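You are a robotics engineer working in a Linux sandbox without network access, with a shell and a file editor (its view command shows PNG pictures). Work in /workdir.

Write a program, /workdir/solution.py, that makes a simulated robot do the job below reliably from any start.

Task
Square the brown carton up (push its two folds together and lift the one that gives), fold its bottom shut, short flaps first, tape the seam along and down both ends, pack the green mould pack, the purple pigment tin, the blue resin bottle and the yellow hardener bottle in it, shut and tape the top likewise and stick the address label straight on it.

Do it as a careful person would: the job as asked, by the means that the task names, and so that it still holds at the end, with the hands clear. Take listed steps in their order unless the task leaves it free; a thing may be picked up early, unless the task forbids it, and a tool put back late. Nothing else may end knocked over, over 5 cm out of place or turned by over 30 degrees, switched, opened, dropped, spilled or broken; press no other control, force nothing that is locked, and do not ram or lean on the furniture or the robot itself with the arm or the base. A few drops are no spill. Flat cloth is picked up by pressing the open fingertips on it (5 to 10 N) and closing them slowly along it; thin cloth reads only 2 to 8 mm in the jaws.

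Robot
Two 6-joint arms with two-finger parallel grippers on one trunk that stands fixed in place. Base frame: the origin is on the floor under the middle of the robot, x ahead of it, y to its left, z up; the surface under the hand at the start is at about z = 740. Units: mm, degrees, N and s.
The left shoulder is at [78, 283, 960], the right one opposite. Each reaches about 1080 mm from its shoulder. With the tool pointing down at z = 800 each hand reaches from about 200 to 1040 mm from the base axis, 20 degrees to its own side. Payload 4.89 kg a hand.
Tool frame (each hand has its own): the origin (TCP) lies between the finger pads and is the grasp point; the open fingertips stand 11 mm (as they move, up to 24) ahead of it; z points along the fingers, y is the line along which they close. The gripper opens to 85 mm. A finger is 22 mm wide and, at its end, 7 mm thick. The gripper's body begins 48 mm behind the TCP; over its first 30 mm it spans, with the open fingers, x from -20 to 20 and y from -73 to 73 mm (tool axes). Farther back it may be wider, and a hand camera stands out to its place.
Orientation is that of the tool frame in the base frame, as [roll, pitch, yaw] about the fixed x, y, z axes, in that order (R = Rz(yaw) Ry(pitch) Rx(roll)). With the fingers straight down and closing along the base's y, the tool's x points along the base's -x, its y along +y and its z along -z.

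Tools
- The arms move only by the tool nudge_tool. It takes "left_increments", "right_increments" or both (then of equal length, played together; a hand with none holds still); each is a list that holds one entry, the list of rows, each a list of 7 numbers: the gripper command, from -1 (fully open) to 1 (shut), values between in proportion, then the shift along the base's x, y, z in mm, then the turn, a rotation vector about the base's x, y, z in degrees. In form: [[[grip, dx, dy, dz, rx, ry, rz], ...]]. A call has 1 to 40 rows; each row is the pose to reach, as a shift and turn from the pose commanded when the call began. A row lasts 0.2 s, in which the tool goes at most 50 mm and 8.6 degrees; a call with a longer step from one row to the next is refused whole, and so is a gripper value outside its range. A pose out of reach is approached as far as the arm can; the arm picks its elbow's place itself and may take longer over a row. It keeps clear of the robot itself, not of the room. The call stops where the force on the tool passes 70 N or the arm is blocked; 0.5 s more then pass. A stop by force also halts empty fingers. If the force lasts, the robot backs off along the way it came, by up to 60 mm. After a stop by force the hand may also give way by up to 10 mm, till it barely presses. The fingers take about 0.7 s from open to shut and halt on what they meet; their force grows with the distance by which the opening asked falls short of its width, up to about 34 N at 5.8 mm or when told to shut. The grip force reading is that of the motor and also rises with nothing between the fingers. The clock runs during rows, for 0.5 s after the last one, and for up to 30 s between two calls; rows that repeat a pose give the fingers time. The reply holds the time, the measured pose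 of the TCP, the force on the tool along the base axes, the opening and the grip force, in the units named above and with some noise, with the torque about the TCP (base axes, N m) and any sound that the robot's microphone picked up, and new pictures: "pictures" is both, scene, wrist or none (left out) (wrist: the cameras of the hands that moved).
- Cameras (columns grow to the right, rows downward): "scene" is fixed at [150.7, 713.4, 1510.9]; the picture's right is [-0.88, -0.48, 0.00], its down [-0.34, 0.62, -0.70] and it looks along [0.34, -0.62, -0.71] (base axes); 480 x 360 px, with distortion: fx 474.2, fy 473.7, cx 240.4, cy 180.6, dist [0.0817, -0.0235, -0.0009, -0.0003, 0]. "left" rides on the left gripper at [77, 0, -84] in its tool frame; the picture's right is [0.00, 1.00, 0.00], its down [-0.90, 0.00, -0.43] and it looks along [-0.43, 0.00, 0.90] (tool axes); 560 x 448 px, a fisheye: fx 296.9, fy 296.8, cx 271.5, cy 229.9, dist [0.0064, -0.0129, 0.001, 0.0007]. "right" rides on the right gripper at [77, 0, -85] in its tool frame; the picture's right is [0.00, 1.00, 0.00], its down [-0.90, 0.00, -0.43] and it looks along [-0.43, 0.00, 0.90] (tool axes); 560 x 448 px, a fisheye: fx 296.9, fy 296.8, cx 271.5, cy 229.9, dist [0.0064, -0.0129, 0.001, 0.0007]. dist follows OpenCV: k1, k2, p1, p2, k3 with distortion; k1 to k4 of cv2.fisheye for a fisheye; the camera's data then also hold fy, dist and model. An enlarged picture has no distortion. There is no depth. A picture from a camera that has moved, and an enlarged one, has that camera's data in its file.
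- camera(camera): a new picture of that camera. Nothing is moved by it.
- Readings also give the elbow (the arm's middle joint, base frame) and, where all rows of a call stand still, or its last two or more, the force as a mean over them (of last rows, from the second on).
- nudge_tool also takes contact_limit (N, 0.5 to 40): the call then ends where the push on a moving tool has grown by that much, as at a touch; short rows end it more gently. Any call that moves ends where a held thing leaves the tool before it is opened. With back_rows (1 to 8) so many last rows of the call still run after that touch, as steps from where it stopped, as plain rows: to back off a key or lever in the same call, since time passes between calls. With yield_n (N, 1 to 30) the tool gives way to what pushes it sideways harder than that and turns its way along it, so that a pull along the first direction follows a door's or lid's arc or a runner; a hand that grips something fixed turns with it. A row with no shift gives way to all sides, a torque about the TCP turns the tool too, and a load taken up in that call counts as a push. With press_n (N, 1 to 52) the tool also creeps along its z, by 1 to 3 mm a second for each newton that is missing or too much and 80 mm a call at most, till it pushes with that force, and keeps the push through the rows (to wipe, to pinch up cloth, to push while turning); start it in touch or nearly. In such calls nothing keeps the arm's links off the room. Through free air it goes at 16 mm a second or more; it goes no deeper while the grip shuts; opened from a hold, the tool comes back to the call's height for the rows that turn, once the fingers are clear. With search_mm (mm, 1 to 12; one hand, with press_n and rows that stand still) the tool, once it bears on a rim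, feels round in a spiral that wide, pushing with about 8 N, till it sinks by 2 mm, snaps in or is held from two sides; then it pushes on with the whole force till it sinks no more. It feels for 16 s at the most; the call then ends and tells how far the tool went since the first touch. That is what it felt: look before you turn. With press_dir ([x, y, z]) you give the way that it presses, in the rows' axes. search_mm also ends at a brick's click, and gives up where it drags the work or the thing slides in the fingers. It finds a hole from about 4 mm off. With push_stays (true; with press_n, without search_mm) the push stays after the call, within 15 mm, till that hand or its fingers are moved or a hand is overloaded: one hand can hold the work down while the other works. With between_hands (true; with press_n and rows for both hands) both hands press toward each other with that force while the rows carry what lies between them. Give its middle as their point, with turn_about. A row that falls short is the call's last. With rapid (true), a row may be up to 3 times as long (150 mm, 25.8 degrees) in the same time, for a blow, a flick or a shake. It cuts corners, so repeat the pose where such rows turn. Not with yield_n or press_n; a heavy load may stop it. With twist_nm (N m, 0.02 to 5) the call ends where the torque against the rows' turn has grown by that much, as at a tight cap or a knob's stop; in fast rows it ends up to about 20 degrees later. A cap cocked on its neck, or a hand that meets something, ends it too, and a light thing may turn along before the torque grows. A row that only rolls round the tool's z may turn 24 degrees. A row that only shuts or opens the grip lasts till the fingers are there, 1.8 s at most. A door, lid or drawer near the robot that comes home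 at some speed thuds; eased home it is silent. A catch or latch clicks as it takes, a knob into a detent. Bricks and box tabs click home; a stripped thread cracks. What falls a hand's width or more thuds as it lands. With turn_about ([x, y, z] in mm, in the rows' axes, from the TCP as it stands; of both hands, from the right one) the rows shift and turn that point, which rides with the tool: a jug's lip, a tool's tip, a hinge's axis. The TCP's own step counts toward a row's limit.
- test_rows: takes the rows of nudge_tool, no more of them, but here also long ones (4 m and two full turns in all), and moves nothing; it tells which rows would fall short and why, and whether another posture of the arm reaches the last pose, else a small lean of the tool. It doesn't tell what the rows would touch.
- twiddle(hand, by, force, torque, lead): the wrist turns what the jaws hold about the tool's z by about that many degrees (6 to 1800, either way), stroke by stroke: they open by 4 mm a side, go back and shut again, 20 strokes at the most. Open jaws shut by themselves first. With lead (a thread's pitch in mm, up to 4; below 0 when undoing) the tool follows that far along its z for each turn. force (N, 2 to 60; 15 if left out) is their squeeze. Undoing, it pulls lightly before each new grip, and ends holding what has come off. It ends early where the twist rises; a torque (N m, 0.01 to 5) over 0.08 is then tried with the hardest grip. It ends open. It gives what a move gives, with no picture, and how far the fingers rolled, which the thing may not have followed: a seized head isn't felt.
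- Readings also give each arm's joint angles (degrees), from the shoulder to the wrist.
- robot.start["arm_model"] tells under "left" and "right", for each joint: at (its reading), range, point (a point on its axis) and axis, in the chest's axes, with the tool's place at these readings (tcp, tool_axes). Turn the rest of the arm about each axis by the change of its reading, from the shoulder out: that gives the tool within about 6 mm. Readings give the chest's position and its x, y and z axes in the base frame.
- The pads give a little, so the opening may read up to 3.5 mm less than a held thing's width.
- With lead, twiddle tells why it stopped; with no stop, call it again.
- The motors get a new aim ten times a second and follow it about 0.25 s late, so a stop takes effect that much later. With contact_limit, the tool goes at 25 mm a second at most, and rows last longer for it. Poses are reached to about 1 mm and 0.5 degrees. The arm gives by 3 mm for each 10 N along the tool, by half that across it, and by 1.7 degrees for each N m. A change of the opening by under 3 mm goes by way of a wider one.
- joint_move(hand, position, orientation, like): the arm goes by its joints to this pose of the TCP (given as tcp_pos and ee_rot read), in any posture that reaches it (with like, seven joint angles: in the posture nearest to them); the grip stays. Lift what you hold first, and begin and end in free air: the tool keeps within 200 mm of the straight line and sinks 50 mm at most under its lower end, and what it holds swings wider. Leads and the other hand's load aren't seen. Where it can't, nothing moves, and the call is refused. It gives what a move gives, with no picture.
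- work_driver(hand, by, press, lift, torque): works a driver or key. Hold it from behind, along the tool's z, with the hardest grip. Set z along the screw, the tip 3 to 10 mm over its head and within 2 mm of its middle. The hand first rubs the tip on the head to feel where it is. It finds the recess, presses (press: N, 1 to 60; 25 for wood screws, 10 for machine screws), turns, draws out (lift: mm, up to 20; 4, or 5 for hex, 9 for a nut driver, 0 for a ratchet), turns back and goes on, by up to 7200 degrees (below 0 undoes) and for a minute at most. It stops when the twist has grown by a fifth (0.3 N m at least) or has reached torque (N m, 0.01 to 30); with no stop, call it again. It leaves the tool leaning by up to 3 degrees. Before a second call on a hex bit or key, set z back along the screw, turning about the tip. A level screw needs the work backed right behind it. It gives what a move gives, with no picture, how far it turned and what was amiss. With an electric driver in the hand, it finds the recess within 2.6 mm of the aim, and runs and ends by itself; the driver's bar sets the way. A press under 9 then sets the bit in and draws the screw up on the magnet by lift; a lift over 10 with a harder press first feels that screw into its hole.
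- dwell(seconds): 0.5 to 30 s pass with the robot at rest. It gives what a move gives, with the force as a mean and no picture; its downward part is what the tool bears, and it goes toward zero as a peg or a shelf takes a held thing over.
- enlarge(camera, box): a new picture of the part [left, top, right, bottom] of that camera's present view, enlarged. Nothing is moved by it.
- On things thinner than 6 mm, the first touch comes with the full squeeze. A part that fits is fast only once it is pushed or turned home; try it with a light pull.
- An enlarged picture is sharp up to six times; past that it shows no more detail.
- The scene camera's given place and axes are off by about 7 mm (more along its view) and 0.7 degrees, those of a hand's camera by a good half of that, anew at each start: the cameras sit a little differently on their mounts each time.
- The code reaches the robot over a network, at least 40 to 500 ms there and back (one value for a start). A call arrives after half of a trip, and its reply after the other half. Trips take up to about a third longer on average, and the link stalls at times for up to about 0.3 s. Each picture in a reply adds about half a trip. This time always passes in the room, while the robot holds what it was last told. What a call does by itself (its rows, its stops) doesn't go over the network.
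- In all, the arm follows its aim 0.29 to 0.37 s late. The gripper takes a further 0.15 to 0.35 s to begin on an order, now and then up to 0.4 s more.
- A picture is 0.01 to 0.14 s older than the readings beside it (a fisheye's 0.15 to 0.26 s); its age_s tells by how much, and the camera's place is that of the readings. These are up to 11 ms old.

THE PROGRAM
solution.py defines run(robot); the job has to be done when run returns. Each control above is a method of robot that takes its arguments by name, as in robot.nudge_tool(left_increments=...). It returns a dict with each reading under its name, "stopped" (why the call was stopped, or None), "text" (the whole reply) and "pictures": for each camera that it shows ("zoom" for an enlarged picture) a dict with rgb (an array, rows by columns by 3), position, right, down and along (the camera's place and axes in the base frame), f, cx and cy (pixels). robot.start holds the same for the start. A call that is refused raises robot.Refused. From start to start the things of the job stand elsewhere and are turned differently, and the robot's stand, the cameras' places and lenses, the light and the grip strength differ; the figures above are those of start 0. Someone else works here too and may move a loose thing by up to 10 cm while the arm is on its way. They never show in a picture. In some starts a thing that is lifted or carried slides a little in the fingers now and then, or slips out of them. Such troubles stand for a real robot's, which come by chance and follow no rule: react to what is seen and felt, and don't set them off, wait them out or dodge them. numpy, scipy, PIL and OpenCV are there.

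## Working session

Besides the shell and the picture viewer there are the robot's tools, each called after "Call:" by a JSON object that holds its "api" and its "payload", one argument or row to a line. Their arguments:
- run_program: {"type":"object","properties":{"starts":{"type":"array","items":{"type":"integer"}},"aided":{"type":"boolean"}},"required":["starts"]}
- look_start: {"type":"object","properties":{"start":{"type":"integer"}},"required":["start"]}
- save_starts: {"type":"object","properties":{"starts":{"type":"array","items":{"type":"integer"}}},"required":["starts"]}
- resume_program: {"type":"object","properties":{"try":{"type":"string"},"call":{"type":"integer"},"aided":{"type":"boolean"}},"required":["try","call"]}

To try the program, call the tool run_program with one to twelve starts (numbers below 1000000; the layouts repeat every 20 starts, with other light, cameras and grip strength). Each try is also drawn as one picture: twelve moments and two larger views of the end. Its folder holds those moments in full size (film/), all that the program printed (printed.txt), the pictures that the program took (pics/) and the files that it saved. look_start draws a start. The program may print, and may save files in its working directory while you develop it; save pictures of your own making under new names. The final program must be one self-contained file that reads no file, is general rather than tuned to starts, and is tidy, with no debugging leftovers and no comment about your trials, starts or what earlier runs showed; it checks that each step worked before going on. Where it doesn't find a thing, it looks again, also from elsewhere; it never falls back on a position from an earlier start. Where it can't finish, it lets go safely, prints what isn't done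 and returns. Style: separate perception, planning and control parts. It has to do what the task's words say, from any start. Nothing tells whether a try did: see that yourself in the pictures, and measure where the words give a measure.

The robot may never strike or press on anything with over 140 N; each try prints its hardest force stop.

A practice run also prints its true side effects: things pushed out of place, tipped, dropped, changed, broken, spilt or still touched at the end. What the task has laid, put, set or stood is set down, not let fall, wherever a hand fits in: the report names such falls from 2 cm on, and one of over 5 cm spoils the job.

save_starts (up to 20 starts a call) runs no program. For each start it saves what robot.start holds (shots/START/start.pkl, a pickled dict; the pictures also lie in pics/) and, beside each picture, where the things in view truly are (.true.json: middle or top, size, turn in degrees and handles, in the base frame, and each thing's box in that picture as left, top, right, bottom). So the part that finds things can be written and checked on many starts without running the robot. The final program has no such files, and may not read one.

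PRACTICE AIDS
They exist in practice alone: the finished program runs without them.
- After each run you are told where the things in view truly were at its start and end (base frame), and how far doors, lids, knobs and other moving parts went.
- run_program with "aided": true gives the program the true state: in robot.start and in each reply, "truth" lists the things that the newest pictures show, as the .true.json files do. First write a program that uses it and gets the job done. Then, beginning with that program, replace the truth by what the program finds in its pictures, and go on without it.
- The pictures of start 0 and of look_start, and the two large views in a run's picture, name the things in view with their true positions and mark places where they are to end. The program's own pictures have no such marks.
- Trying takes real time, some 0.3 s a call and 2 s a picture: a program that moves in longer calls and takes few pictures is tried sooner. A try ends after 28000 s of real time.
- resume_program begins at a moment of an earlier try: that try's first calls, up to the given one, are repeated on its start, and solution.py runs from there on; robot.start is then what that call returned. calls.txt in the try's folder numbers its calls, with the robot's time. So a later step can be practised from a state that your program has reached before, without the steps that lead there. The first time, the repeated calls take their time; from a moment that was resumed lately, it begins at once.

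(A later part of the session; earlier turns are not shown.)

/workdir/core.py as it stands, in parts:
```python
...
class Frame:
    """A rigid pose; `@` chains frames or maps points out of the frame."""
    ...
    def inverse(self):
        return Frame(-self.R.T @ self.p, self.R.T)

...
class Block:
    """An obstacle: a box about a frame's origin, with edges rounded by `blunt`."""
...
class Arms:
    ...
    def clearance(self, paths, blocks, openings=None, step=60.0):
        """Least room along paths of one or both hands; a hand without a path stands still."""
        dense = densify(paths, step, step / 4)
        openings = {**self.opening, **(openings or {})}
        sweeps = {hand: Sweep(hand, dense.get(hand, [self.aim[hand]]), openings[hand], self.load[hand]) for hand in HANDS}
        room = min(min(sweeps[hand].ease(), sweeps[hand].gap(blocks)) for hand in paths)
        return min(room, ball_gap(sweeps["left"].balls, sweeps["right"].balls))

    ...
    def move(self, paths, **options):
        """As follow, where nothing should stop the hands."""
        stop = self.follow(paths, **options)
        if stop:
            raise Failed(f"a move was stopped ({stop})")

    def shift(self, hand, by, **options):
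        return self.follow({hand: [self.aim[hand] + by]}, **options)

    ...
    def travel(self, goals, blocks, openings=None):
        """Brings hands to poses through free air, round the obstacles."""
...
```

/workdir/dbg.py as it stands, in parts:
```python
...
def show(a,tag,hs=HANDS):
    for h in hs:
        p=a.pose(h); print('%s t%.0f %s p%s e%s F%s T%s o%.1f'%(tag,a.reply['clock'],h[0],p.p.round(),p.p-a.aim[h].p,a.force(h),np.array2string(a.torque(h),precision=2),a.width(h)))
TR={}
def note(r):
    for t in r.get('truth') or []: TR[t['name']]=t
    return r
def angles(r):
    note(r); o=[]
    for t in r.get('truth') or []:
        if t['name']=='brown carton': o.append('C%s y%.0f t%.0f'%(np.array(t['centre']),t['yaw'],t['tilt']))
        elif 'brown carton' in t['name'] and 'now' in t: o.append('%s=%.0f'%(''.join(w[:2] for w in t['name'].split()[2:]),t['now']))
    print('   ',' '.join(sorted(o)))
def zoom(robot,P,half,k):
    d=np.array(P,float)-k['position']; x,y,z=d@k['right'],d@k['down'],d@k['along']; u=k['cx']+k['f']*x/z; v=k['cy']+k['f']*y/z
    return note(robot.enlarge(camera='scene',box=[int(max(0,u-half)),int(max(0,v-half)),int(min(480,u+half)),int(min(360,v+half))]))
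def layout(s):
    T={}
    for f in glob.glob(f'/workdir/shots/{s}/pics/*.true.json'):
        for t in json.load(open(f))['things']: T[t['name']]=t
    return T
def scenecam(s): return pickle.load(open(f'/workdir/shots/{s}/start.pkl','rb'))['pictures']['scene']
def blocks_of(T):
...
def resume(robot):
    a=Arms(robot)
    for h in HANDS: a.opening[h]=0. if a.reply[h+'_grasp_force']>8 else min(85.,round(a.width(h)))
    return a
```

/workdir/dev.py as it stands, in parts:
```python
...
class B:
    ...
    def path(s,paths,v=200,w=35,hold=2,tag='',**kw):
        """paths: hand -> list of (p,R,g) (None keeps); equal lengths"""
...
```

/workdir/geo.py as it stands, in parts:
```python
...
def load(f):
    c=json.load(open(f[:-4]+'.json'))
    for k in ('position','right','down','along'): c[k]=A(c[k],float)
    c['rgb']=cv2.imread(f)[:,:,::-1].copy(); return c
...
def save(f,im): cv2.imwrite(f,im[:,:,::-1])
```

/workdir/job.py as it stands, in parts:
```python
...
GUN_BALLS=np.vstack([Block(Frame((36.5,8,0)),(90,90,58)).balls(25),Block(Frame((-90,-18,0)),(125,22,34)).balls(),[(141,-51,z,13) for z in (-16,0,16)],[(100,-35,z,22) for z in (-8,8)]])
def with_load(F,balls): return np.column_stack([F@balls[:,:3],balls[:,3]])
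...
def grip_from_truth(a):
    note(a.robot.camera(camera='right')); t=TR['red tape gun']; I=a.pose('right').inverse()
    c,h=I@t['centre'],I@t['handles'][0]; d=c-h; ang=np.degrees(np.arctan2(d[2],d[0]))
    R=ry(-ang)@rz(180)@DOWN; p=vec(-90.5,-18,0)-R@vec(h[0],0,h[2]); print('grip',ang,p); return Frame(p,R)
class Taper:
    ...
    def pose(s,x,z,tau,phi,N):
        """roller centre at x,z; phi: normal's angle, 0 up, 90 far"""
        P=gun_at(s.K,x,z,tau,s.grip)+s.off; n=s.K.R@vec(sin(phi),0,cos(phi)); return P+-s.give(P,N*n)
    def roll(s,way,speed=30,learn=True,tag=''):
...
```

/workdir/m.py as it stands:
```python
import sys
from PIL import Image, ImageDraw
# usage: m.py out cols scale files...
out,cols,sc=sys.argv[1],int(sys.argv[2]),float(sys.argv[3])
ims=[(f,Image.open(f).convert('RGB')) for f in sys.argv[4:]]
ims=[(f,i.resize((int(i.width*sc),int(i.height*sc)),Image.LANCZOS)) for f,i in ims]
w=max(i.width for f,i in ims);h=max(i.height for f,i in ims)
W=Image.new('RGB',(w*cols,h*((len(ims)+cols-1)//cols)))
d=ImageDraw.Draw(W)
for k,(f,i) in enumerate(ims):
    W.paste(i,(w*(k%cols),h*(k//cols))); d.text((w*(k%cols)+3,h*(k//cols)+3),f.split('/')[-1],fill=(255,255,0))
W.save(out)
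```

Call:
{"api": "resume_program", "payload": {
  "try": "024_start3",
  "call": 91,
  "aided": true
}}

```text
start 3: the program ran to its end; ended at 249 s after 32 calls; force stops 0; side effects: parcel back bottom is still touched; parcel front bottom is still touched; parcel tape gun is still touched; picture: runs/028_start3/film.png
truly, at the start (base frame, mm): brown carton middle [484.0, 70.0, 742.0], turned -93.0 degrees; green mould pack middle [357.0, -225.0, 761.0], turned -91.0 degrees; brown carton inside top [440.0, 72.0, 808.0], turned -93.0 degrees; purple pigment tin middle [335.0, -40.0, 756.0], turned 156.0 degrees; blue resin bottle middle [656.0, -36.0, 780.0], turned -128.0 degrees; yellow hardener bottle middle [556.0, -219.0, 775.0], turned -7.0 degrees; address label middle [655.0, -194.0, 815.0], turned -86.0 degrees; upper cottage storey middle [535.0, -308.0, 767.0], turned -110.0 degrees; red cottage roof middle [632.0, -338.0, 771.0], turned -90.0 degrees; lower cottage storey middle [457.0, -353.0, 763.0], turned -75.0 degrees; red tape gun middle [503.0, 263.0, 769.0], turned 3.0 degrees; label feeder middle [735.0, -189.0, 808.0], turned -86.0 degrees; garden base middle [532.0, -538.0, 753.0], turned -90.0 degrees; red turret top middle [382.0, -293.0, 754.0], turned -90.0 degrees; brown carton left top flap middle [566.0, 96.0, 748.0], turned to 0.0 degrees (shut 90.0, open 0.0); battery tea light middle [372.0, -373.0, 757.0], turned -90.0 degrees
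truly, at the end (base frame, mm): brown carton middle [483.0, 88.0, 856.0], turned -180.0 degrees; green mould pack middle [357.0, -225.0, 761.0], turned -91.0 degrees; brown carton inside top [483.0, 22.0, 901.0], turned -180.0 degrees; purple pigment tin middle [335.0, -40.0, 756.0], turned 156.0 degrees; blue resin bottle middle [656.0, -36.0, 780.0], turned -128.0 degrees; yellow hardener bottle middle [556.0, -219.0, 775.0], turned -7.0 degrees; address label middle [655.0, -194.0, 815.0], turned -86.0 degrees; brown carton left bottom flap middle [546.0, 22.0, 903.0], turned to 90.0 degrees (shut 90.0, open 0.0); brown carton front bottom flap middle [483.0, 55.0, 907.0], turned to 90.4 degrees (shut 90.0, open 0.0); brown carton back bottom flap middle [482.0, -12.0, 907.0], turned to 90.4 degrees (shut 90.0, open 0.0); red tape gun middle [257.0, 27.0, 999.0], turned -1.0 degrees; brown carton left wall middle [579.0, 22.0, 856.0], turned to 89.2 degrees (shut 90.0, open 0.0); brown carton back wall middle [482.0, -45.0, 856.0], turned to 90.8 degrees (shut 90.0, open 0.0); brown carton right bottom flap middle [419.0, 21.0, 903.0], turned to 90.0 degrees (shut 90.0, open 0.0); brown carton right wall middle [386.0, 21.0, 856.0], turned to 89.2 degrees (shut 90.0, open 0.0); brown carton front top flap middle [483.0, 89.0, 773.0], turned to -1.4 degrees (shut 90.0, open 0.0)
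truly, parts that move: brown carton left top flap turns from 90 (shut) to 0 (open) degrees: 0 at the start, 0 to 0 on the way, -0 at the end; brown carton front bottom flap turns from 90 (shut) to 0 (open) degrees: 46.1 at the start, 46.1 to 90.4 on the way, 90.4 at the end; brown carton back bottom flap turns from 90 (shut) to 0 (open) degrees: 47.1 at the start, 46.8 to 90.4 on the way, 90.4 at the end; brown carton left bottom flap turns from 90 (shut) to 0 (open) degrees: 87 at the start, 86.9 to 90.3 on the way, 90 at the end; brown carton right bottom flap turns from 90 (shut) to 0 (open) degrees: 87.1 at the start, 86.9 to 90.3 on the way, 90 at the end; brown carton back wall turns from 90 (shut) to 0 (open) degrees: 91.1 at the start, 90.8 to 91.1 on the way, 90.8 at the end; brown carton left wall turns from 90 (shut) to 0 (open) degrees: 88.9 at the start, 88.9 to 89.2 on the way, 89.2 at the end; brown carton right wall turns from 90 (shut) to 0 (open) degrees: 88.9 at the start, 88.9 to 89.2 on the way, 89.2 at the end
 25, -10, 90, 4.5) got 4.4 F [ 4.4 -1.4  0.2] T [-0.06 -0.71 -0.01] o 22.2 off [0.2 0.  0. ] roller [109.1  -1.4  27.1] c 1.62
 (110.5, 47, -10, 90, 4.5) got 4.2 F [ 4.2 -0.2  0.8] T [ 0.04 -0.74  0.01] o 22.2 off [-0.3  0.  -0. ] roller [108.5  -2.3  47.8] c 1.62
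 (np.float64(108.89230484541326), np.float64(59.0), -10, 60, 4.5) got -0.3 F [ 0.  -0.7 -0.5] T [ 0.    0.01 -0.01] o 22.2 off [-0.3  0.  -0. ] roller [102.3  -1.   62. ] c 0.87
 (np.float64(104.5), np.float64(63.392304845413264), -10, 30, 5) got -0.2 F [ 0.4 -0.7 -0.5] T [ 0.03  0.07 -0.01] o 22.2 off [-0.3  0.  -0. ] roller [100.6  -0.9  64.5] c 0.25
 (88, 65, -10, 0, 6) got 7.4 F [1.3 0.6 7.4] T [0.   0.26 0.  ] o 22.2 off [-0.3  0.   0.5] roller [90.3 -1.2 67.9] c 0.39
 (70, 65, 0, 0, 8) got 8.0 F [ 0.7 -0.4  8. ] T [ 0.06  0.19 -0.01] o 22.2 off [-0.3  0.   0.5] roller [70.9 -1.5 67.3] c 0.25
 (40, 65, 10, 0, 8) got 8.0 F [-0.2 -0.3  8. ] T [-0.04  0.    0.  ] o 22.2 off [-0.3  0.   0.5] roller [41.6 -0.1 67.1] c 0.20
 (0, 65, 25, 0, 7) got 2.0 F [-0.8  0.   2. ] T [0.02 0.13 0.03] o 22.2 off [-0.3  0.  -1. ] roller [-1.5  0.  66.8] c 0.31
 (-40, 65, 42, 0, 6) got 4.8 F [-1.2 -0.2  4.8] T [ 0.04 -0.28 -0.02] o 22.2 off [-0.3  0.  -1.8] roller [-41.5  -0.1  65.9] c 0.65
 (-80, 65, 60, 0, 5) got 4.7 F [-0.3 -0.4  4.7] T [-0.02 -0.43 -0.03] o 22.2 off [-0.3  0.  -2.1] roller [-81.9  -0.3  64.8] c 1.14
hold t234 l p[541.  24. 928.] e[ 0.7 -0.6  4.7] F[ 0.1  0.2 10.8] T[0.08 0.03 0.  ] o53.7
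hold t234 r p[ 246.   28. 1044.] e[-1.  -1.3  2.6] F[-0.1  0.5  1.6] T[ 0.   -0.45 -0.02] o22.2
 (-92, 65, 60, 0, 4.5) got 4.6 F [0.8 0.4 4.6] T [-0.01 -0.3  -0.04] o 22.2 off [-0.3  0.  -2. ] roller [-94.   -0.1  64.9] c 1.14
 (np.float64(-104.5), np.float64(63.392304845413264), 60, -30, 4.5) got -0.0 F [0.6 0.6 0.3] T [0.02 0.33 0.02] o 22.2 off [-0.3  0.  -2. ] roller [-106.5    1.4   60.6] c 0.39
 (np.float64(-108.89230484541326), np.float64(59.0), 60, -60, 4.5) got 0.6 F [-1.3  0.6 -1. ] T [ 0.01  0.32 -0.01] o 22.2 off [-0.3  0.  -2. ] roller [-107.4    1.3   59.6] c 0.25
 (-110.5, 45, 60, -90, 4.5) got 9.1 F [-9.1  1.7 11.5] T [ 0.   -0.32  0.06] o 22.2 off [-4.3  0.  -2. ] roller [-106.8    0.9   58.5] c 0.87
 (-110.5, 25, 60, -90, 4.5) got 19.3 F [-19.3   0.9  22.4] T [ 0.26 -1.26  0.28] o 24.2 off [-17.1   0.   -2. ] roller [-109.4    3.6   48.5] c 0.87
 (-110.5, 0, 60, -90, 4.5) got 13.5 F [-13.5   3.   17. ] T [ 0.18 -1.7   0.36] o 31.4 off [-24.9   0.   -2. ] roller [-119.7    4.6   22.3] c 0.87
```

```bash
cd /workdir; head -4 runs/028_start3/printed.txt; python3 m.py v/a.png 4 0.7 runs/028_start3/pics/*zoom.png; tail -16 runs/028_start3/calls.txt
```

```text
grip 37.10738901193753 [-51.8 -18.   -4.7]
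 (110.5, 0, -10, 90, 4) got 4.7 F [ 4.7 -0.2  0.2] T [ 0.13 -0.75 -0.04] o 22.2 off [1.1 0.  0. ] roller [109.2  -1.1   1.4] c 1.62
 (110.5, 0, -10, 90, 4.5) got 4.0 F [ 4.   0.7 -0.4] T [ 0.1  -0.76 -0.07] o 22.2 off [0.3 0.  0. ] roller [109.2  -1.1   1.4] c 1.62
 (110.5, 25, -10, 90, 4.5) got 4.4 F [ 4.4 -1.4  0.2] T [-0.06 -0.71 -0.01] o 22.2 off [0.2 0.  0. ] roller [109.1  -1.4  27.1] c 1.62
108 214.2 s nudge_tool
109 218.9 s nudge_tool
110 223.7 s nudge_tool
111 228.3 s nudge_tool
112 231.0 s nudge_tool
113 234.0 s nudge_tool
114 235.8 s nudge_tool
115 236.1 s enlarge
116 238.6 s nudge_tool
117 240.4 s nudge_tool
118 240.7 s enlarge
119 243.4 s nudge_tool
120 243.7 s enlarge
121 246.0 s nudge_tool
122 248.5 s nudge_tool
123 248.7 s enlarge
```

View /workdir/v/a.png

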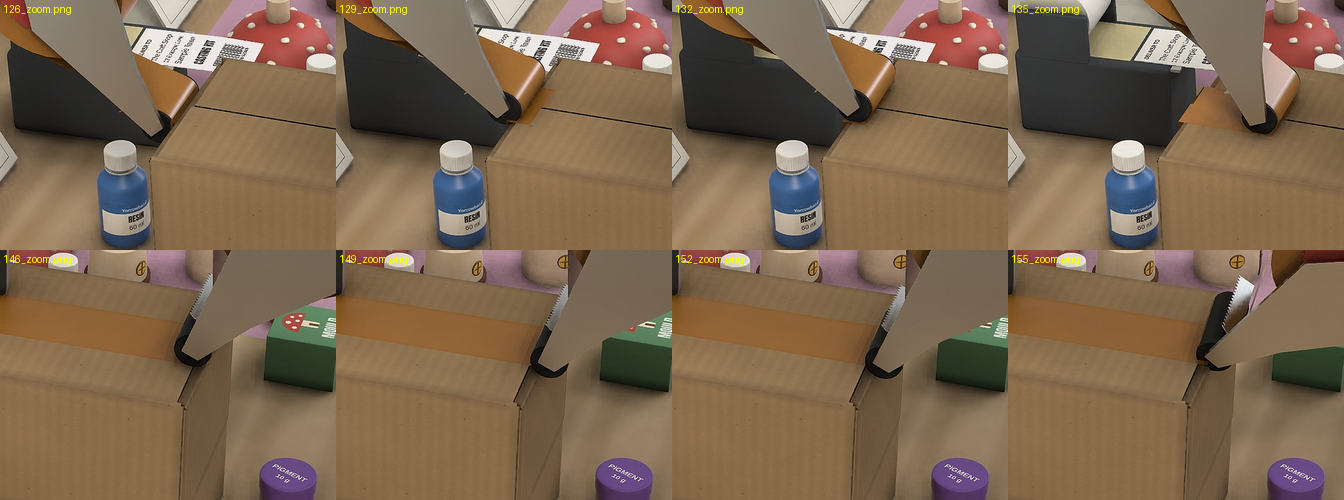

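```bash
cd /workdir; cat > solution.py <<'E'
import sys; sys.path.insert(0,'/workdir')
from job import *
def run(robot):
    a=resume(robot); k=scenecam(3); T=layout(3); Bd=blocks_of(T); Bd.pop('red tape gun'); B=list(Bd.values())
    K=Frame((480,25,856)); box=Block(K+-32*Z,(200,140,168))
    look=lambda x:zoom(robot,K.p+20*Z+x*X,32,k)
    grip=Frame((-51.8,-18,-4.7),ry(-37.1)@rz(180)@DOWN); a.load['right']=with_load(grip.inverse(),GUN_BALLS)
    t=Taper(a,K,grip); W,H=98.5,53; t.off=vec(-.3,0,-2); angles(look(-90))
    t.roll([(-112,56,60,-90,0),(-114,48,60,-90,0),(-113,42,60,-90,0),(-110.5,42,60,-90,4.5)],speed=12); look(-90)
    t.roll([(-W-12,25,60,-90,4.5)]); t.roll([(-W-12,0,60,-90,4.5)]); look(-90)
    for tau in (50,43,36,30):
        t.roll([(-W-12,0,tau,-90,4)],learn=False); print([l for l in a.reply['text'].split('\n') if 'sound' in l or 'hear' in l]); look(-90)
    t.roll([(-W-40,0,30,-90,0)],learn=False); look(-90)
E
```

```text
(no output)
```

Call:
{"api": "resume_program", "payload": {
  "try": "028_start3",
  "call": 118,
  "aided": true
}}

```text
start 3: the program ran to its end; ended at 265 s after 16 calls; force stops 0; side effects: parcel back bottom is still touched; parcel front bottom is still touched; parcel tape gun is still touched; picture: runs/029_start3/film.png
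truly, at the start (base frame, mm): brown carton middle [484.0, 70.0, 742.0], turned -93.0 degrees; green mould pack middle [357.0, -225.0, 761.0], turned -91.0 degrees; brown carton inside top [440.0, 72.0, 808.0], turned -93.0 degrees; purple pigment tin middle [335.0, -40.0, 756.0], turned 156.0 degrees; blue resin bottle middle [656.0, -36.0, 780.0], turned -128.0 degrees; yellow hardener bottle middle [556.0, -219.0, 775.0], turned -7.0 degrees; address label middle [655.0, -194.0, 815.0], turned -86.0 degrees; upper cottage storey middle [535.0, -308.0, 767.0], turned -110.0 degrees; red cottage roof middle [632.0, -338.0, 771.0], turned -90.0 degrees; lower cottage storey middle [457.0, -353.0, 763.0], turned -75.0 degrees; red tape gun middle [503.0, 263.0, 769.0], turned 3.0 degrees; label feeder middle [735.0, -189.0, 808.0], turned -86.0 degrees; garden base middle [532.0, -538.0, 753.0], turned -90.0 degrees; red turret top middle [382.0, -293.0, 754.0], turned -90.0 degrees; brown carton left top flap middle [566.0, 96.0, 748.0], turned to 0.0 degrees (shut 90.0, open 0.0); battery tea light middle [372.0, -373.0, 757.0], turned -90.0 degrees
truly, at the end (base frame, mm): brown carton middle [484.0, 91.0, 856.0], turned -180.0 degrees; green mould pack middle [357.0, -225.0, 761.0], turned -91.0 degrees; brown carton inside top [484.0, 24.0, 901.0], turned -180.0 degrees; purple pigment tin middle [335.0, -40.0, 756.0], turned 156.0 degrees; blue resin bottle middle [656.0, -36.0, 780.0], turned -128.0 degrees; yellow hardener bottle middle [556.0, -219.0, 775.0], turned -7.0 degrees; address label middle [655.0, -194.0, 815.0], turned -86.0 degrees; brown carton left bottom flap middle [547.0, 25.0, 903.0], turned to 90.0 degrees (shut 90.0, open 0.0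); brown carton front bottom flap middle [484.0, 58.0, 907.0], turned to 90.4 degrees (shut 90.0, open 0.0); brown carton back bottom flap middle [482.0, -10.0, 907.0], turned to 90.4 degrees (shut 90.0, open 0.0); red tape gun middle [306.0, 20.0, 1003.0], turned -6.0 degrees; brown carton left wall middle [580.0, 24.0, 856.0], turned to 89.2 degrees (shut 90.0, open 0.0); brown carton back wall middle [482.0, -43.0, 856.0], turned to 90.9 degrees (shut 90.0, open 0.0); brown carton right bottom flap middle [419.0, 24.0, 903.0], turned to 90.0 degrees (shut 90.0, open 0.0); brown carton left top flap middle [580.0, 24.0, 776.0], turned to -0.0 degrees (shut 90.0, open 0.0); brown carton right wall middle [386.0, 24.0, 856.0], turned to 89.2 degrees (shut 90.0, open 0.0)
truly, parts that move: brown carton left top flap turns from 90 (shut) to 0 (open) degrees: 0 at the start, 0 to 0 on the way, -0 at the end; brown carton right bottom flap turns from 90 (shut) to 0 (open) degrees: 90.1 at the start, 90 to 90.3 on the way, 90 at the end; brown carton front bottom flap turns from 90 (shut) to 0 (open) degrees: 90.4 at the start, 90.3 to 90.4 on the way, 90.4 at the end; brown carton back bottom flap turns from 90 (shut) to 0 (open) degrees: 90.4 at the start, 90.3 to 90.4 on the way, 90.4 at the end; brown carton right wall turns from 90 (shut) to 0 (open) degrees: 89.2 at the start, 89.2 to 89.2 on the way, 89.2 at the end; brown carton back wall turns from 90 (shut) to 0 (open) degrees: 90.8 at the start, 90.8 to 90.9 on the way, 90.9 at the end; brown carton left bottom flap turns from 90 (shut) to 0 (open) degrees: 90.1 at the start, 90 to 90.3 on the way, 90 at the end; brown carton right top flap turns from 90 (shut) to 0 (open) degrees: -0 at the start, -0 to -0 on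 the way, -0 at the end
    C[481.  90. 856.] y-180 t90 babofl=90 bawa=91 frbofl=90 lebofl=90 letofl=-0 lewa=89 ribofl=90 riwa=89
 (-110.5, 42, 60, -90, 4.5) got 7.5 F [-7.5  0.2  1.8] T [-0.03  0.76  0.03] o 22.1 off [-2.9  0.  -2. ] roller [-109.2   -0.2   46.9] c 0.87
 (-110.5, 25, 60, -90, 4.5) got 18.1 F [-18.1   0.9  18.7] T [ 0.12 -0.52  0.13] o 22.1 off [-14.7   0.   -2. ] roller [-109.3    1.7   43.2] c 0.87
 (-110.5, 0, 60, -90, 4.5) got 0.4 F [-0.4  0.5  0. ] T [ 0.05  0.33 -0.04] o 22.1 off [-11.1   0.   -2. ] roller [-119.6   -0.1    4.9] c 0.87
 (-110.5, 0, 50, -90, 4) got -0.3 F [ 0.3 -0.7 -0.4] T [ 0.08  0.3  -0.03] o 22.1 off [-11.1   0.   -2. ] roller [-114.7   -0.8    4.9] c 1.14
[]
 (-110.5, 0, 43, -90, 4) got -0.6 F [ 0.6 -0.8 -0.2] T [ 0.01  0.28 -0.02] o 22.1 off [-11.1   0.   -2. ] roller [-113.8   -1.7    5. ] c 1.33
[]
 (-110.5, 0, 36, -90, 4) got -0.7 F [ 0.7  0.4 -0.8] T [0.01 0.27 0.04] o 22.1 off [-11.1   0.   -2. ] roller [-113.9   -0.3    4.1] c 1.50
[]
 (-110.5, 0, 30, -90, 4) got -0.2 F [0.2 0.1 0.7] T [0.07 0.4  0.02] o 22.1 off [-11.1   0.   -2. ] roller [-112.6   -0.     3.2] c 1.62
['heard: snap']
 (-138.5, 0, 30, -90, 0) got -1.2 F [ 1.2 -0.1 -0.7] T [0.02 0.23 0.03] o 22.1 off [-11.1   0.   -2. ] roller [-146.6   -2.     0.9] c 1.62
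```

```bash
cd /workdir; python3 m.py v/a.png 4 0.7 runs/029_start3/pics/*zoom.png; tail -18 runs/029_start3/calls.txt
```

```text
117 240.0 s nudge_tool
118 240.3 s enlarge
119 240.6 s enlarge
120 245.6 s nudge_tool
121 245.9 s enlarge
122 248.1 s nudge_tool
123 250.5 s nudge_tool
124 250.8 s enlarge
125 253.7 s nudge_tool
126 253.9 s enlarge
127 256.5 s nudge_tool
128 256.7 s enlarge
129 259.3 s nudge_tool
130 259.5 s enlarge
131 261.9 s nudge_tool
132 262.1 s enlarge
133 264.9 s nudge_tool
134 265.1 s enlarge
```

View /workdir/v/a.png

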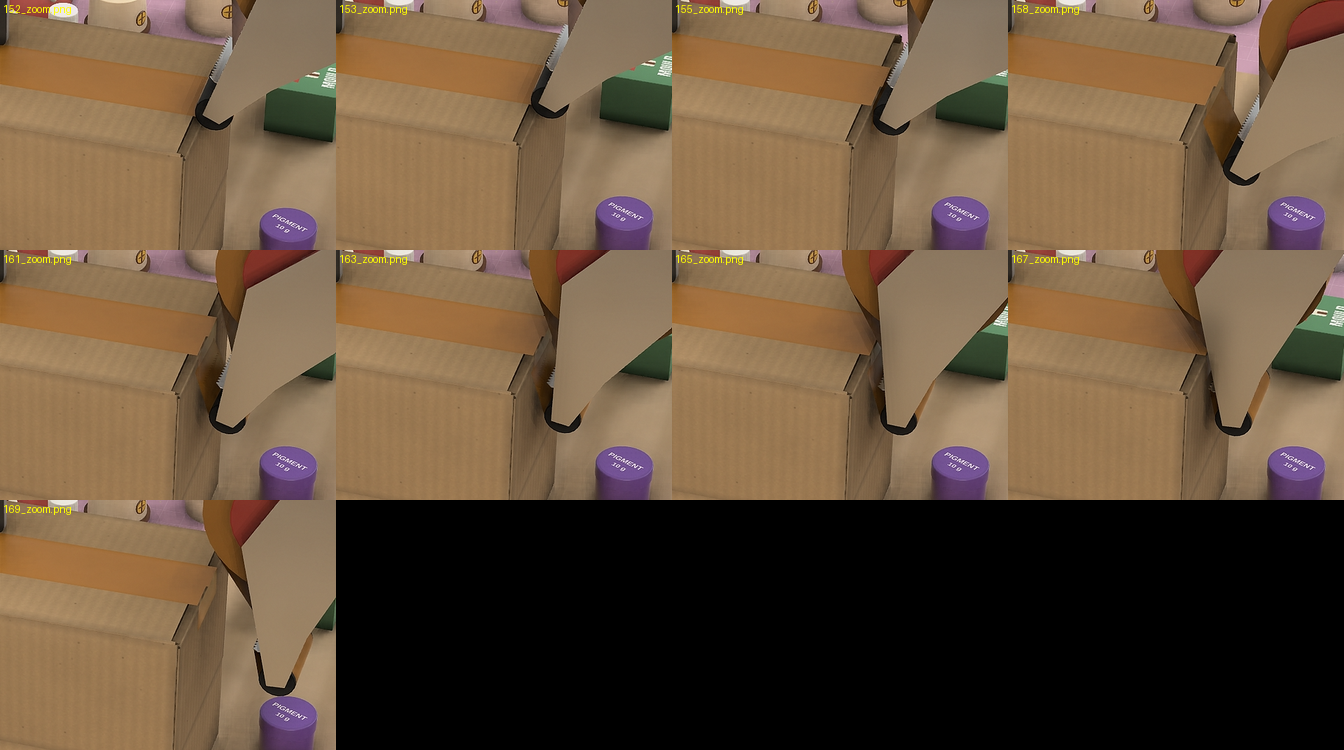

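```bash
cd /workdir; cat geo.py | head -60; python3 - <<'E'
from PIL import Image
ims=[Image.open(f'runs/029_start3/pics/{n}_zoom.png').convert('RGB') for n in (153,155,167,169)]
W=Image.new('RGB',(1400,1200))
for i,im in enumerate(ims):
    c=im.crop((200,30,410,210)) if i<2 else im.crop((180,90,390,270))
    W.paste(c.resize((700,600),Image.LANCZOS),(700*(i%2),600*(i//2)))
W.save('v/a.png')
E
```

```text
from dev import *
def load(f):
    c=json.load(open(f[:-4]+'.json'))
    for k in ('position','right','down','along'): c[k]=A(c[k],float)
    c['rgb']=cv2.imread(f)[:,:,::-1].copy(); return c
def proj(c,P):
    d=P-c['position']; x,y,z=d@c['right'],d@c['down'],d@c['along']
    m=c.get('model')
    if m=='fisheye':
        r=np.hypot(x,y)+1e-9; t=np.arctan2(r,z); k=c['dist']; t=t*(1+k[0]*t**2+k[1]*t**4+k[2]*t**6+k[3]*t**8); x,y=t*x/r,t*y/r
    else:
        x,y=x/z,y/z
        if m=='radial':
            k=c['dist']; r2=x*x+y*y; s=1+k[0]*r2+k[1]*r2*r2; x,y=x*s+2*k[2]*x*y+k[3]*(r2+2*x*x),y*s+k[2]*(r2+2*y*y)+2*k[3]*x*y
    return np.stack([c['cx']+c['f']*x,c['cy']+c.get('fy',c['f'])*y],-1)
def ray(c,u,v):
    x,y=(u-c['cx'])/c['f'],(v-c['cy'])/c.get('fy',c['f']); z=1
    if c.get('model')=='fisheye':
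        r=np.hypot(x,y); t=r; k=c['dist']
        for i in range(5): t=r/(1+k[0]*t**2+k[1]*t**4+k[2]*t**6+k[3]*t**8)
        x,y,z=np.sin(t)*x/r,np.sin(t)*y/r,np.cos(t)
    return unit(x*c['right']+y*c['down']+z*c['along'])
def onz(c,u,v,z):
    d=ray(c,u,v); return c['position']+d*(z-c['position'][2])/d[2]
def tri(obs):
    M=np.zeros((3,3)); b=np.zeros(3)
    for c,u,v in obs:
        d=ray(c,u,v); N=np.eye(3)-np.outer(d,d); M+=N; b+=N@c['position']
    return np.linalg.solve(M,b)
def ortho(c,O,ex,ey,xr,yr,s,grid=10):
    xs=np.arange(xr[0],xr[1],1/s); ys=np.arange(yr[1],yr[0],-1/s)
    P=A(O,float)+xs[None,:,None]*A(ex,float)+ys[:,None,None]*A(ey,float); uv=proj(c,P).astype(np.float32)
    im=cv2.remap(c['rgb'],uv[...,0],uv[...,1],cv2.INTER_CUBIC)
    if grid:
        for x in range(int(np.ceil(xr[0]/grid))*grid,xr[1],grid):
            for y in range(int(np.ceil(yr[0]/grid))*grid,yr[1],grid): cv2.circle(im,(int((x-xr[0])*s),int((yr[1]-y)*s)),2 if x%50==0 and y%50==0 else 1,(0,255,255) if x and y else (255,0,0),-1)
    return im
def save(f,im): cv2.imwrite(f,im[:,:,::-1])
```

View /workdir/v/a.png

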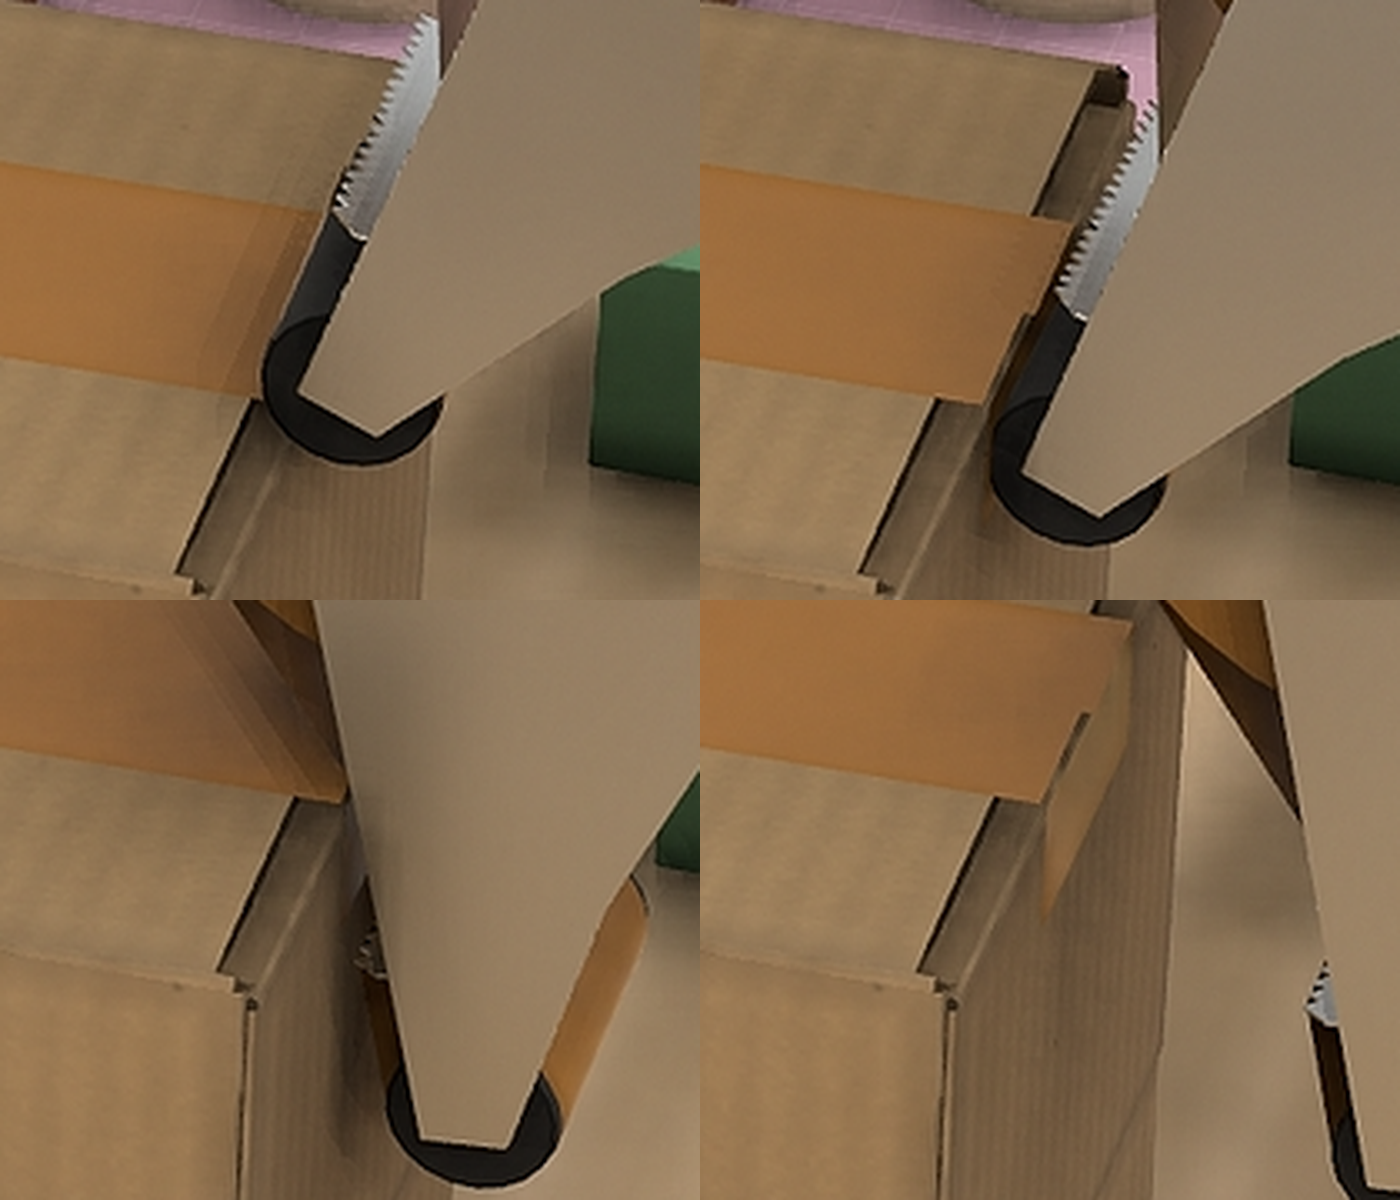

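```bash
cd /workdir; cat > solution.py <<'E'
import sys; sys.path.insert(0,'/workdir')
from job import *
def run(robot):
    a=resume(robot); k=scenecam(3); T=layout(3); Bd=blocks_of(T); Bd.pop('red tape gun'); B=list(Bd.values())
    K=Frame((483.5,24,856)); box=Block(K+-32*Z,(200,140,168))
    look=lambda x:zoom(robot,K.p+20*Z+x*X,32,k)
    grip=Frame((-51.8,-18,-4.7),ry(-37.1)@rz(180)@DOWN); a.load['right']=with_load(grip.inverse(),GUN_BALLS)
    t=Taper(a,K,grip); W,H=98.5,53; t.off=vec(-2.5,0,-2); angles(look(-90))
    for tau in (68,60,54):
        print(tau,a.clearance({'right':[t.pose(-115,20,tau,-90,0)]},B))
        t.roll([(-118,30,tau,-90,0)],learn=False)
        t.roll([(-110.5,30,tau,-90,3)],speed=15); t.roll([(-110.5,30,tau,-90,3)],speed=15)
        for z in (26,22,18,24,30): t.roll([(-110.5,z,tau,-90,3)],speed=15,learn=False)
        look(-90)
        t.roll([(-118,30,tau,-90,0)],learn=False)
E
```

```text
(no output)
```

Call:
{"api": "resume_program", "payload": {
  "try": "029_start3",
  "call": 124,
  "aided": true
}}

```text
start 3: the program ran to its end; ended at 304 s after 31 calls; force stops 0; side effects: parcel back bottom is still touched; parcel front bottom is still touched; parcel tape gun is still touched; picture: runs/030_start3/film.png
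truly, at the start (base frame, mm): brown carton middle [484.0, 70.0, 742.0], turned -93.0 degrees; green mould pack middle [357.0, -225.0, 761.0], turned -91.0 degrees; brown carton inside top [440.0, 72.0, 808.0], turned -93.0 degrees; purple pigment tin middle [335.0, -40.0, 756.0], turned 156.0 degrees; blue resin bottle middle [656.0, -36.0, 780.0], turned -128.0 degrees; yellow hardener bottle middle [556.0, -219.0, 775.0], turned -7.0 degrees; address label middle [655.0, -194.0, 815.0], turned -86.0 degrees; upper cottage storey middle [535.0, -308.0, 767.0], turned -110.0 degrees; red cottage roof middle [632.0, -338.0, 771.0], turned -90.0 degrees; lower cottage storey middle [457.0, -353.0, 763.0], turned -75.0 degrees; red tape gun middle [503.0, 263.0, 769.0], turned 3.0 degrees; label feeder middle [735.0, -189.0, 808.0], turned -86.0 degrees; garden base middle [532.0, -538.0, 753.0], turned -90.0 degrees; red turret top middle [382.0, -293.0, 754.0], turned -90.0 degrees; brown carton left top flap middle [566.0, 96.0, 748.0], turned to 0.0 degrees (shut 90.0, open 0.0); battery tea light middle [372.0, -373.0, 757.0], turned -90.0 degrees
truly, at the end (base frame, mm): brown carton middle [484.0, 91.0, 856.0], turned -180.0 degrees; green mould pack middle [357.0, -225.0, 761.0], turned -91.0 degrees; brown carton inside top [484.0, 24.0, 901.0], turned -180.0 degrees; purple pigment tin middle [335.0, -40.0, 756.0], turned 156.0 degrees; blue resin bottle middle [656.0, -36.0, 780.0], turned -128.0 degrees; yellow hardener bottle middle [556.0, -219.0, 775.0], turned -7.0 degrees; address label middle [655.0, -194.0, 815.0], turned -86.0 degrees; brown carton front bottom flap middle [484.0, 58.0, 907.0], turned to 90.4 degrees (shut 90.0, open 0.0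); brown carton back bottom flap middle [482.0, -9.0, 907.0], turned to 90.4 degrees (shut 90.0, open 0.0); red tape gun middle [278.0, 21.0, 1010.0], turned -3.0 degrees; brown carton left wall middle [580.0, 24.0, 856.0], turned to 89.1 degrees (shut 90.0, open 0.0); brown carton back wall middle [482.0, -43.0, 856.0], turned to 90.9 degrees (shut 90.0, open 0.0); brown carton right bottom flap middle [419.0, 24.0, 903.0], turned to 90.0 degrees (shut 90.0, open 0.0); brown carton left top flap middle [580.0, 24.0, 776.0], turned to -0.0 degrees (shut 90.0, open 0.0); brown carton right wall middle [386.0, 24.0, 856.0], turned to 89.1 degrees (shut 90.0, open 0.0); brown carton front top flap middle [484.0, 91.0, 773.0], turned to 0.4 degrees (shut 90.0, open 0.0)
truly, parts that move: brown carton left top flap turns from 90 (shut) to 0 (open) degrees: 0 at the start, 0 to 0 on the way, -0 at the end; brown carton front bottom flap turns from 90 (shut) to 0 (open) degrees: 90.4 at the start, 90.3 to 90.4 on the way, 90.4 at the end; brown carton back bottom flap turns from 90 (shut) to 0 (open) degrees: 90.3 at the start, 90.3 to 90.4 on the way, 90.4 at the end; brown carton left wall turns from 90 (shut) to 0 (open) degrees: 89.2 at the start, 89.1 to 89.2 on the way, 89.1 at the end; brown carton back wall turns from 90 (shut) to 0 (open) degrees: 90.8 at the start, 90.8 to 90.9 on the way, 90.9 at the end; brown carton right bottom flap turns from 90 (shut) to 0 (open) degrees: 90 at the start, 90 to 90 on the way, 90 at the end; brown carton right wall turns from 90 (shut) to 0 (open) degrees: 89.2 at the start, 89.1 to 89.2 on the way, 89.1 at the end; brown carton front top flap turns from 90 (shut) to 0 (open) degrees: 0 at the start, 0 to 0.4 on the way, 0.4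 at the end
06604
 (-118, 30, 60, -90, 0) got 0.1 F [-0.1  1.2  0.5] T [ 0.04  0.32 -0.02] o 22.1 off [-3.9  0.  -2. ] roller [-121.    -0.    30.3] c 0.87
 (-110.5, 30, 60, -90, 3) got 3.5 F [-3.5  1.1  1. ] T [0.03 0.63 0.05] o 22.1 off [-4.3  0.  -2. ] roller [-112.4   -0.5   32.8] c 0.87
 (-110.5, 30, 60, -90, 3) got 3.6 F [-3.6 -0.1  0.2] T [0.05 0.62 0.07] o 22.1 off [-4.8  0.  -2. ] roller [-112.3   -0.4   32.7] c 0.87
 (-110.5, 26, 60, -90, 3) got 4.2 F [-4.2  0.3  1.7] T [0.09 0.55 0.11] o 22.1 off [-4.8  0.  -2. ] roller [-112.    -0.3   29.2] c 0.87
 (-110.5, 22, 60, -90, 3) got 1.8 F [-1.8  0.   0.8] T [0.01 0.47 0.  ] o 22.1 off [-4.8  0.  -2. ] roller [-112.1   -0.3   25.6] c 0.87
 (-110.5, 18, 60, -90, 3) got 0.9 F [-0.9 -0.4  0. ] T [ 0.06  0.44 -0.01] o 22.1 off [-4.8  0.  -2. ] roller [-112.3    0.6   21.6] c 0.87
 (-110.5, 24, 60, -90, 3) got 2.9 F [-2.9  0.5 -0.9] T [0.05 0.67 0.01] o 22.1 off [-4.8  0.  -2. ] roller [-112.2    0.1   26.9] c 0.87
 (-110.5, 30, 60, -90, 3) got 1.4 F [-1.4  0.2 -0.1] T [0.04 0.51 0.04] o 22.1 off [-4.8  0.  -2. ] roller [-112.4    0.3   33.9] c 0.87
 (-118, 30, 60, -90, 0) got -0.4 F [0.4 0.8 0.3] T [0.05 0.32 0.03] o 22.1 off [-4.8  0.  -2. ] roller [-120.8   -0.4   31.7] c 0.87
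54 20.103702730166788
 (-118, 30, 54, -90, 0) got -0.7 F [0.7 1.  0.5] T [0.04 0.3  0.02] o 22.1 off [-4.8  0.  -2. ] roller [-121.3    0.2   32.4] c 1.03
 (-110.5, 30, 54, -90, 3) got 2.3 F [-2.3  0.5  1. ] T [0.01 0.61 0.02] o 22.1 off [-4.1  0.  -2. ] roller [-112.2    0.3   31.6] c 1.03
 (-110.5, 30, 54, -90, 3) got 4.7 F [-4.7 -0.4  0.8] T [-0.03  0.73 -0.01] o 22.1 off [-5.9  0.  -2. ] roller [-112.2    0.9   31.4] c 1.03
 (-110.5, 26, 54, -90, 3) got 1.8 F [-1.8  1.2 -0.1] T [ 0.04  0.48 -0.01] o 22.1 off [-5.9  0.  -2. ] roller [-112.4    1.2   27.4] c 1.03
 (-110.5, 22, 54, -90, 3) got 1.2 F [-1.2  0.5  0.8] T [0.04 0.43 0.02] o 22.1 off [-5.9  0.  -2. ] roller [-112.4    1.1   25.1] c 1.03
 (-110.5, 18, 54, -90, 3) got 0.5 F [-0.5 -0.6  0.5] T [0.05 0.41 0.  ] o 22.1 off [-5.9  0.  -2. ] roller [-112.5    1.9   21.1] c 1.03
 (-110.5, 24, 54, -90, 3) got 0.5 F [-0.5 -0.7  1. ] T [0.   0.39 0.01] o 22.1 off [-5.9  0.  -2. ] roller [-112.5    1.    26.1] c 1.03
 (-110.5, 30, 54, -90, 3) got 0.9 F [-0.9  0.   0.3] T [ 0.06  0.39 -0.01] o 22.1 off [-5.9  0.  -2. ] roller [-112.3    0.6   32.9] c 1.03
 (-118, 30, 54, -90, 0) got 0.5 F [-0.5  0.  -0.5] T [ 0.02  0.32 -0.03] o 22.1 off [-5.9  0.  -2. ] roller [-121.9   -0.2   31.5] c 1.03
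```

```bash
cd /workdir; head -12 runs/030_start3/printed.txt; python3 m.py v/a.png 3 0.9 runs/030_start3/pics/*zoom.png
```

```text
    C[484.  91. 856.] y-180 t90 babofl=90 bawa=91 frbofl=90 frtofl=0 letofl=-0 lewa=89 ribofl=90 riwa=89
68 21.62520867995545
 (-118, 30, 68, -90, 0) got 0.4 F [-0.4  0.3  0.2] T [0.08 0.34 0.02] o 22.1 off [-2.5  0.  -2. ] roller [-118.4    0.1   31.3] c 0.65
 (-110.5, 30, 68, -90, 3) got 3.4 F [-3.4  0.3 -0.9] T [0.06 0.72 0.01] o 22.1 off [-2.8  0.  -2. ] roller [-111.7    0.7   33. ] c 0.65
 (-110.5, 30, 68, -90, 3) got 4.7 F [-4.7  0.4  1.4] T [0.15 0.56 0.22] o 22.1 off [-3.9  0.  -2. ] roller [-111.8    0.3   33.3] c 0.65
 (-110.5, 26, 68, -90, 3) got 1.1 F [-1.1  0.5  0.7] T [0.06 0.4  0.  ] o 22.1 off [-3.9  0.  -2. ] roller [-111.9   -1.1   31.1] c 0.65
 (-110.5, 22, 68, -90, 3) got 2.8 F [-2.8  1.1  0.7] T [0.04 0.48 0.01] o 22.1 off [-3.9  0.  -2. ] roller [-112.1   -0.8   26. ] c 0.65
 (-110.5, 18, 68, -90, 3) got 3.7 F [-3.7 -0.4  0.8] T [0.01 0.47 0.04] o 22.1 off [-3.9  0.  -2. ] roller [-111.8   -0.2   21.6] c 0.65
 (-110.5, 24, 68, -90, 3) got -0.4 F [ 0.4 -0.5  0.2] T [-0.01  0.37 -0.02] o 22.1 off [-3.9  0.  -2. ] roller [-112.3   -1.3   28.7] c 0.65
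 (-110.5, 30, 68, -90, 3) got 1.0 F [-1.   0.4  0.2] T [ 0.02  0.39 -0.04] o 22.1 off [-3.9  0.  -2. ] roller [-111.9   -0.8   33.9] c 0.65
 (-118, 30, 68, -90, 0) got -0.3 F [ 0.3 -0.4 -0.1] T [ 0.    0.35 -0.01] o 22.1 off [-3.9  0.  -2. ] roller [-120.7   -1.5   32.2] c 0.65
60 18.06711697406604
```

View /workdir/v/a.png

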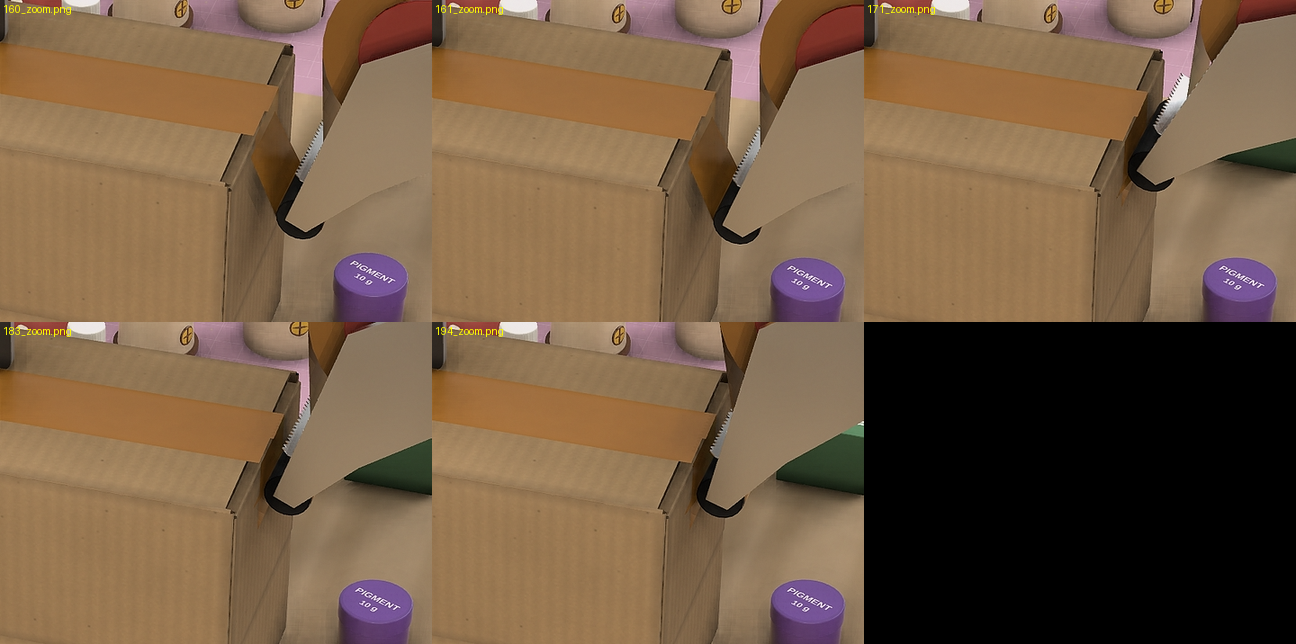

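```bash
cd /workdir
tail -1 runs/030_start3/calls.txt; cat > solution.py <<'E'
import sys; sys.path.insert(0,'/workdir')
from job import *
def run(robot):
    a=resume(robot); k=scenecam(3); T=layout(3); Bd=blocks_of(T); G=Bd.pop('red tape gun').frame; B=list(Bd.values())
    K=Frame((483.5,24,856)); box=Block(K+-32*Z,(200,140,168))
    look=lambda x:zoom(robot,K.p+20*Z+x*X,32,k)
    grip=Frame((-51.8,-18,-4.7),ry(-37.1)@rz(180)@DOWN); a.load['right']=with_load(grip.inverse(),GUN_BALLS)
    t=Taper(a,K,grip); W,H=98.5,53; t.off=vec(-3.5,0,-2)
    t.roll([(-110.5,30,58,-90,4.5)],speed=15); t.roll([(-110.5,12,58,-90,4.5)]); t.roll([(-110.5,-8,58,-90,4.5)])
    for tau in (48,42,37,32):
        t.roll([(-W-12,-8,tau,-90,3)],learn=False); 
        if 'snap' in a.reply['text']: print('snap',tau,[k for k in a.reply if 'left' not in k and 'right' not in k]); break
    t.roll([(-W-40,-8,tau+5,-90,0)],learn=False); look(-90)
    a.move({'left':[a.aim['left']+60*Z]}); a.travel({'left':Frame((450,600,1100),DOWN)},B+[box]); angles(look(0))
    P=G@Frame((-48,-18,0),ry(-15)@rz(180)@DOWN)
    a.travel({'right':P+150*Z},B+[box]); show(a,'over',['right']); grip=grip_from_truth(a)
    flat=G@grip; tip=G@(141,-18,-29)
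    tilt=lambda t:Frame(tip,G.R@ry(t)@G.R.T)@(flat+-tip)
    a.move({'right':[tilt(22)+20*Z,tilt(22)+2*Z]},speed=80,hold=2); show(a,'tip',['right'])
    for t in (15,8,0):
        a.move({'right':[Frame(tilt(t).p,P.R)+1*Z]},speed=50,hold=2); show(a,t,['right'])
    a.load['right']=None; a.grip('right',60); a.shift('right',100*Z)
    note(robot.camera(camera='right')); print(TR['red tape gun'])
    a.travel({'right':Frame((450,-300,1150),DOWN)},B+[box])
    for p,R in (((630,25,1000),ry(60)@DOWN),((480,25,1060),ry(25)@DOWN),((400,25,1000),ry(-10)@DOWN)):
        try: a.travel({'left':Frame(p,R)},B+[box]); robot.camera(camera='left')
        except Failed as e: print(e)
E
```

```text
155 303.6 s nudge_tool
```

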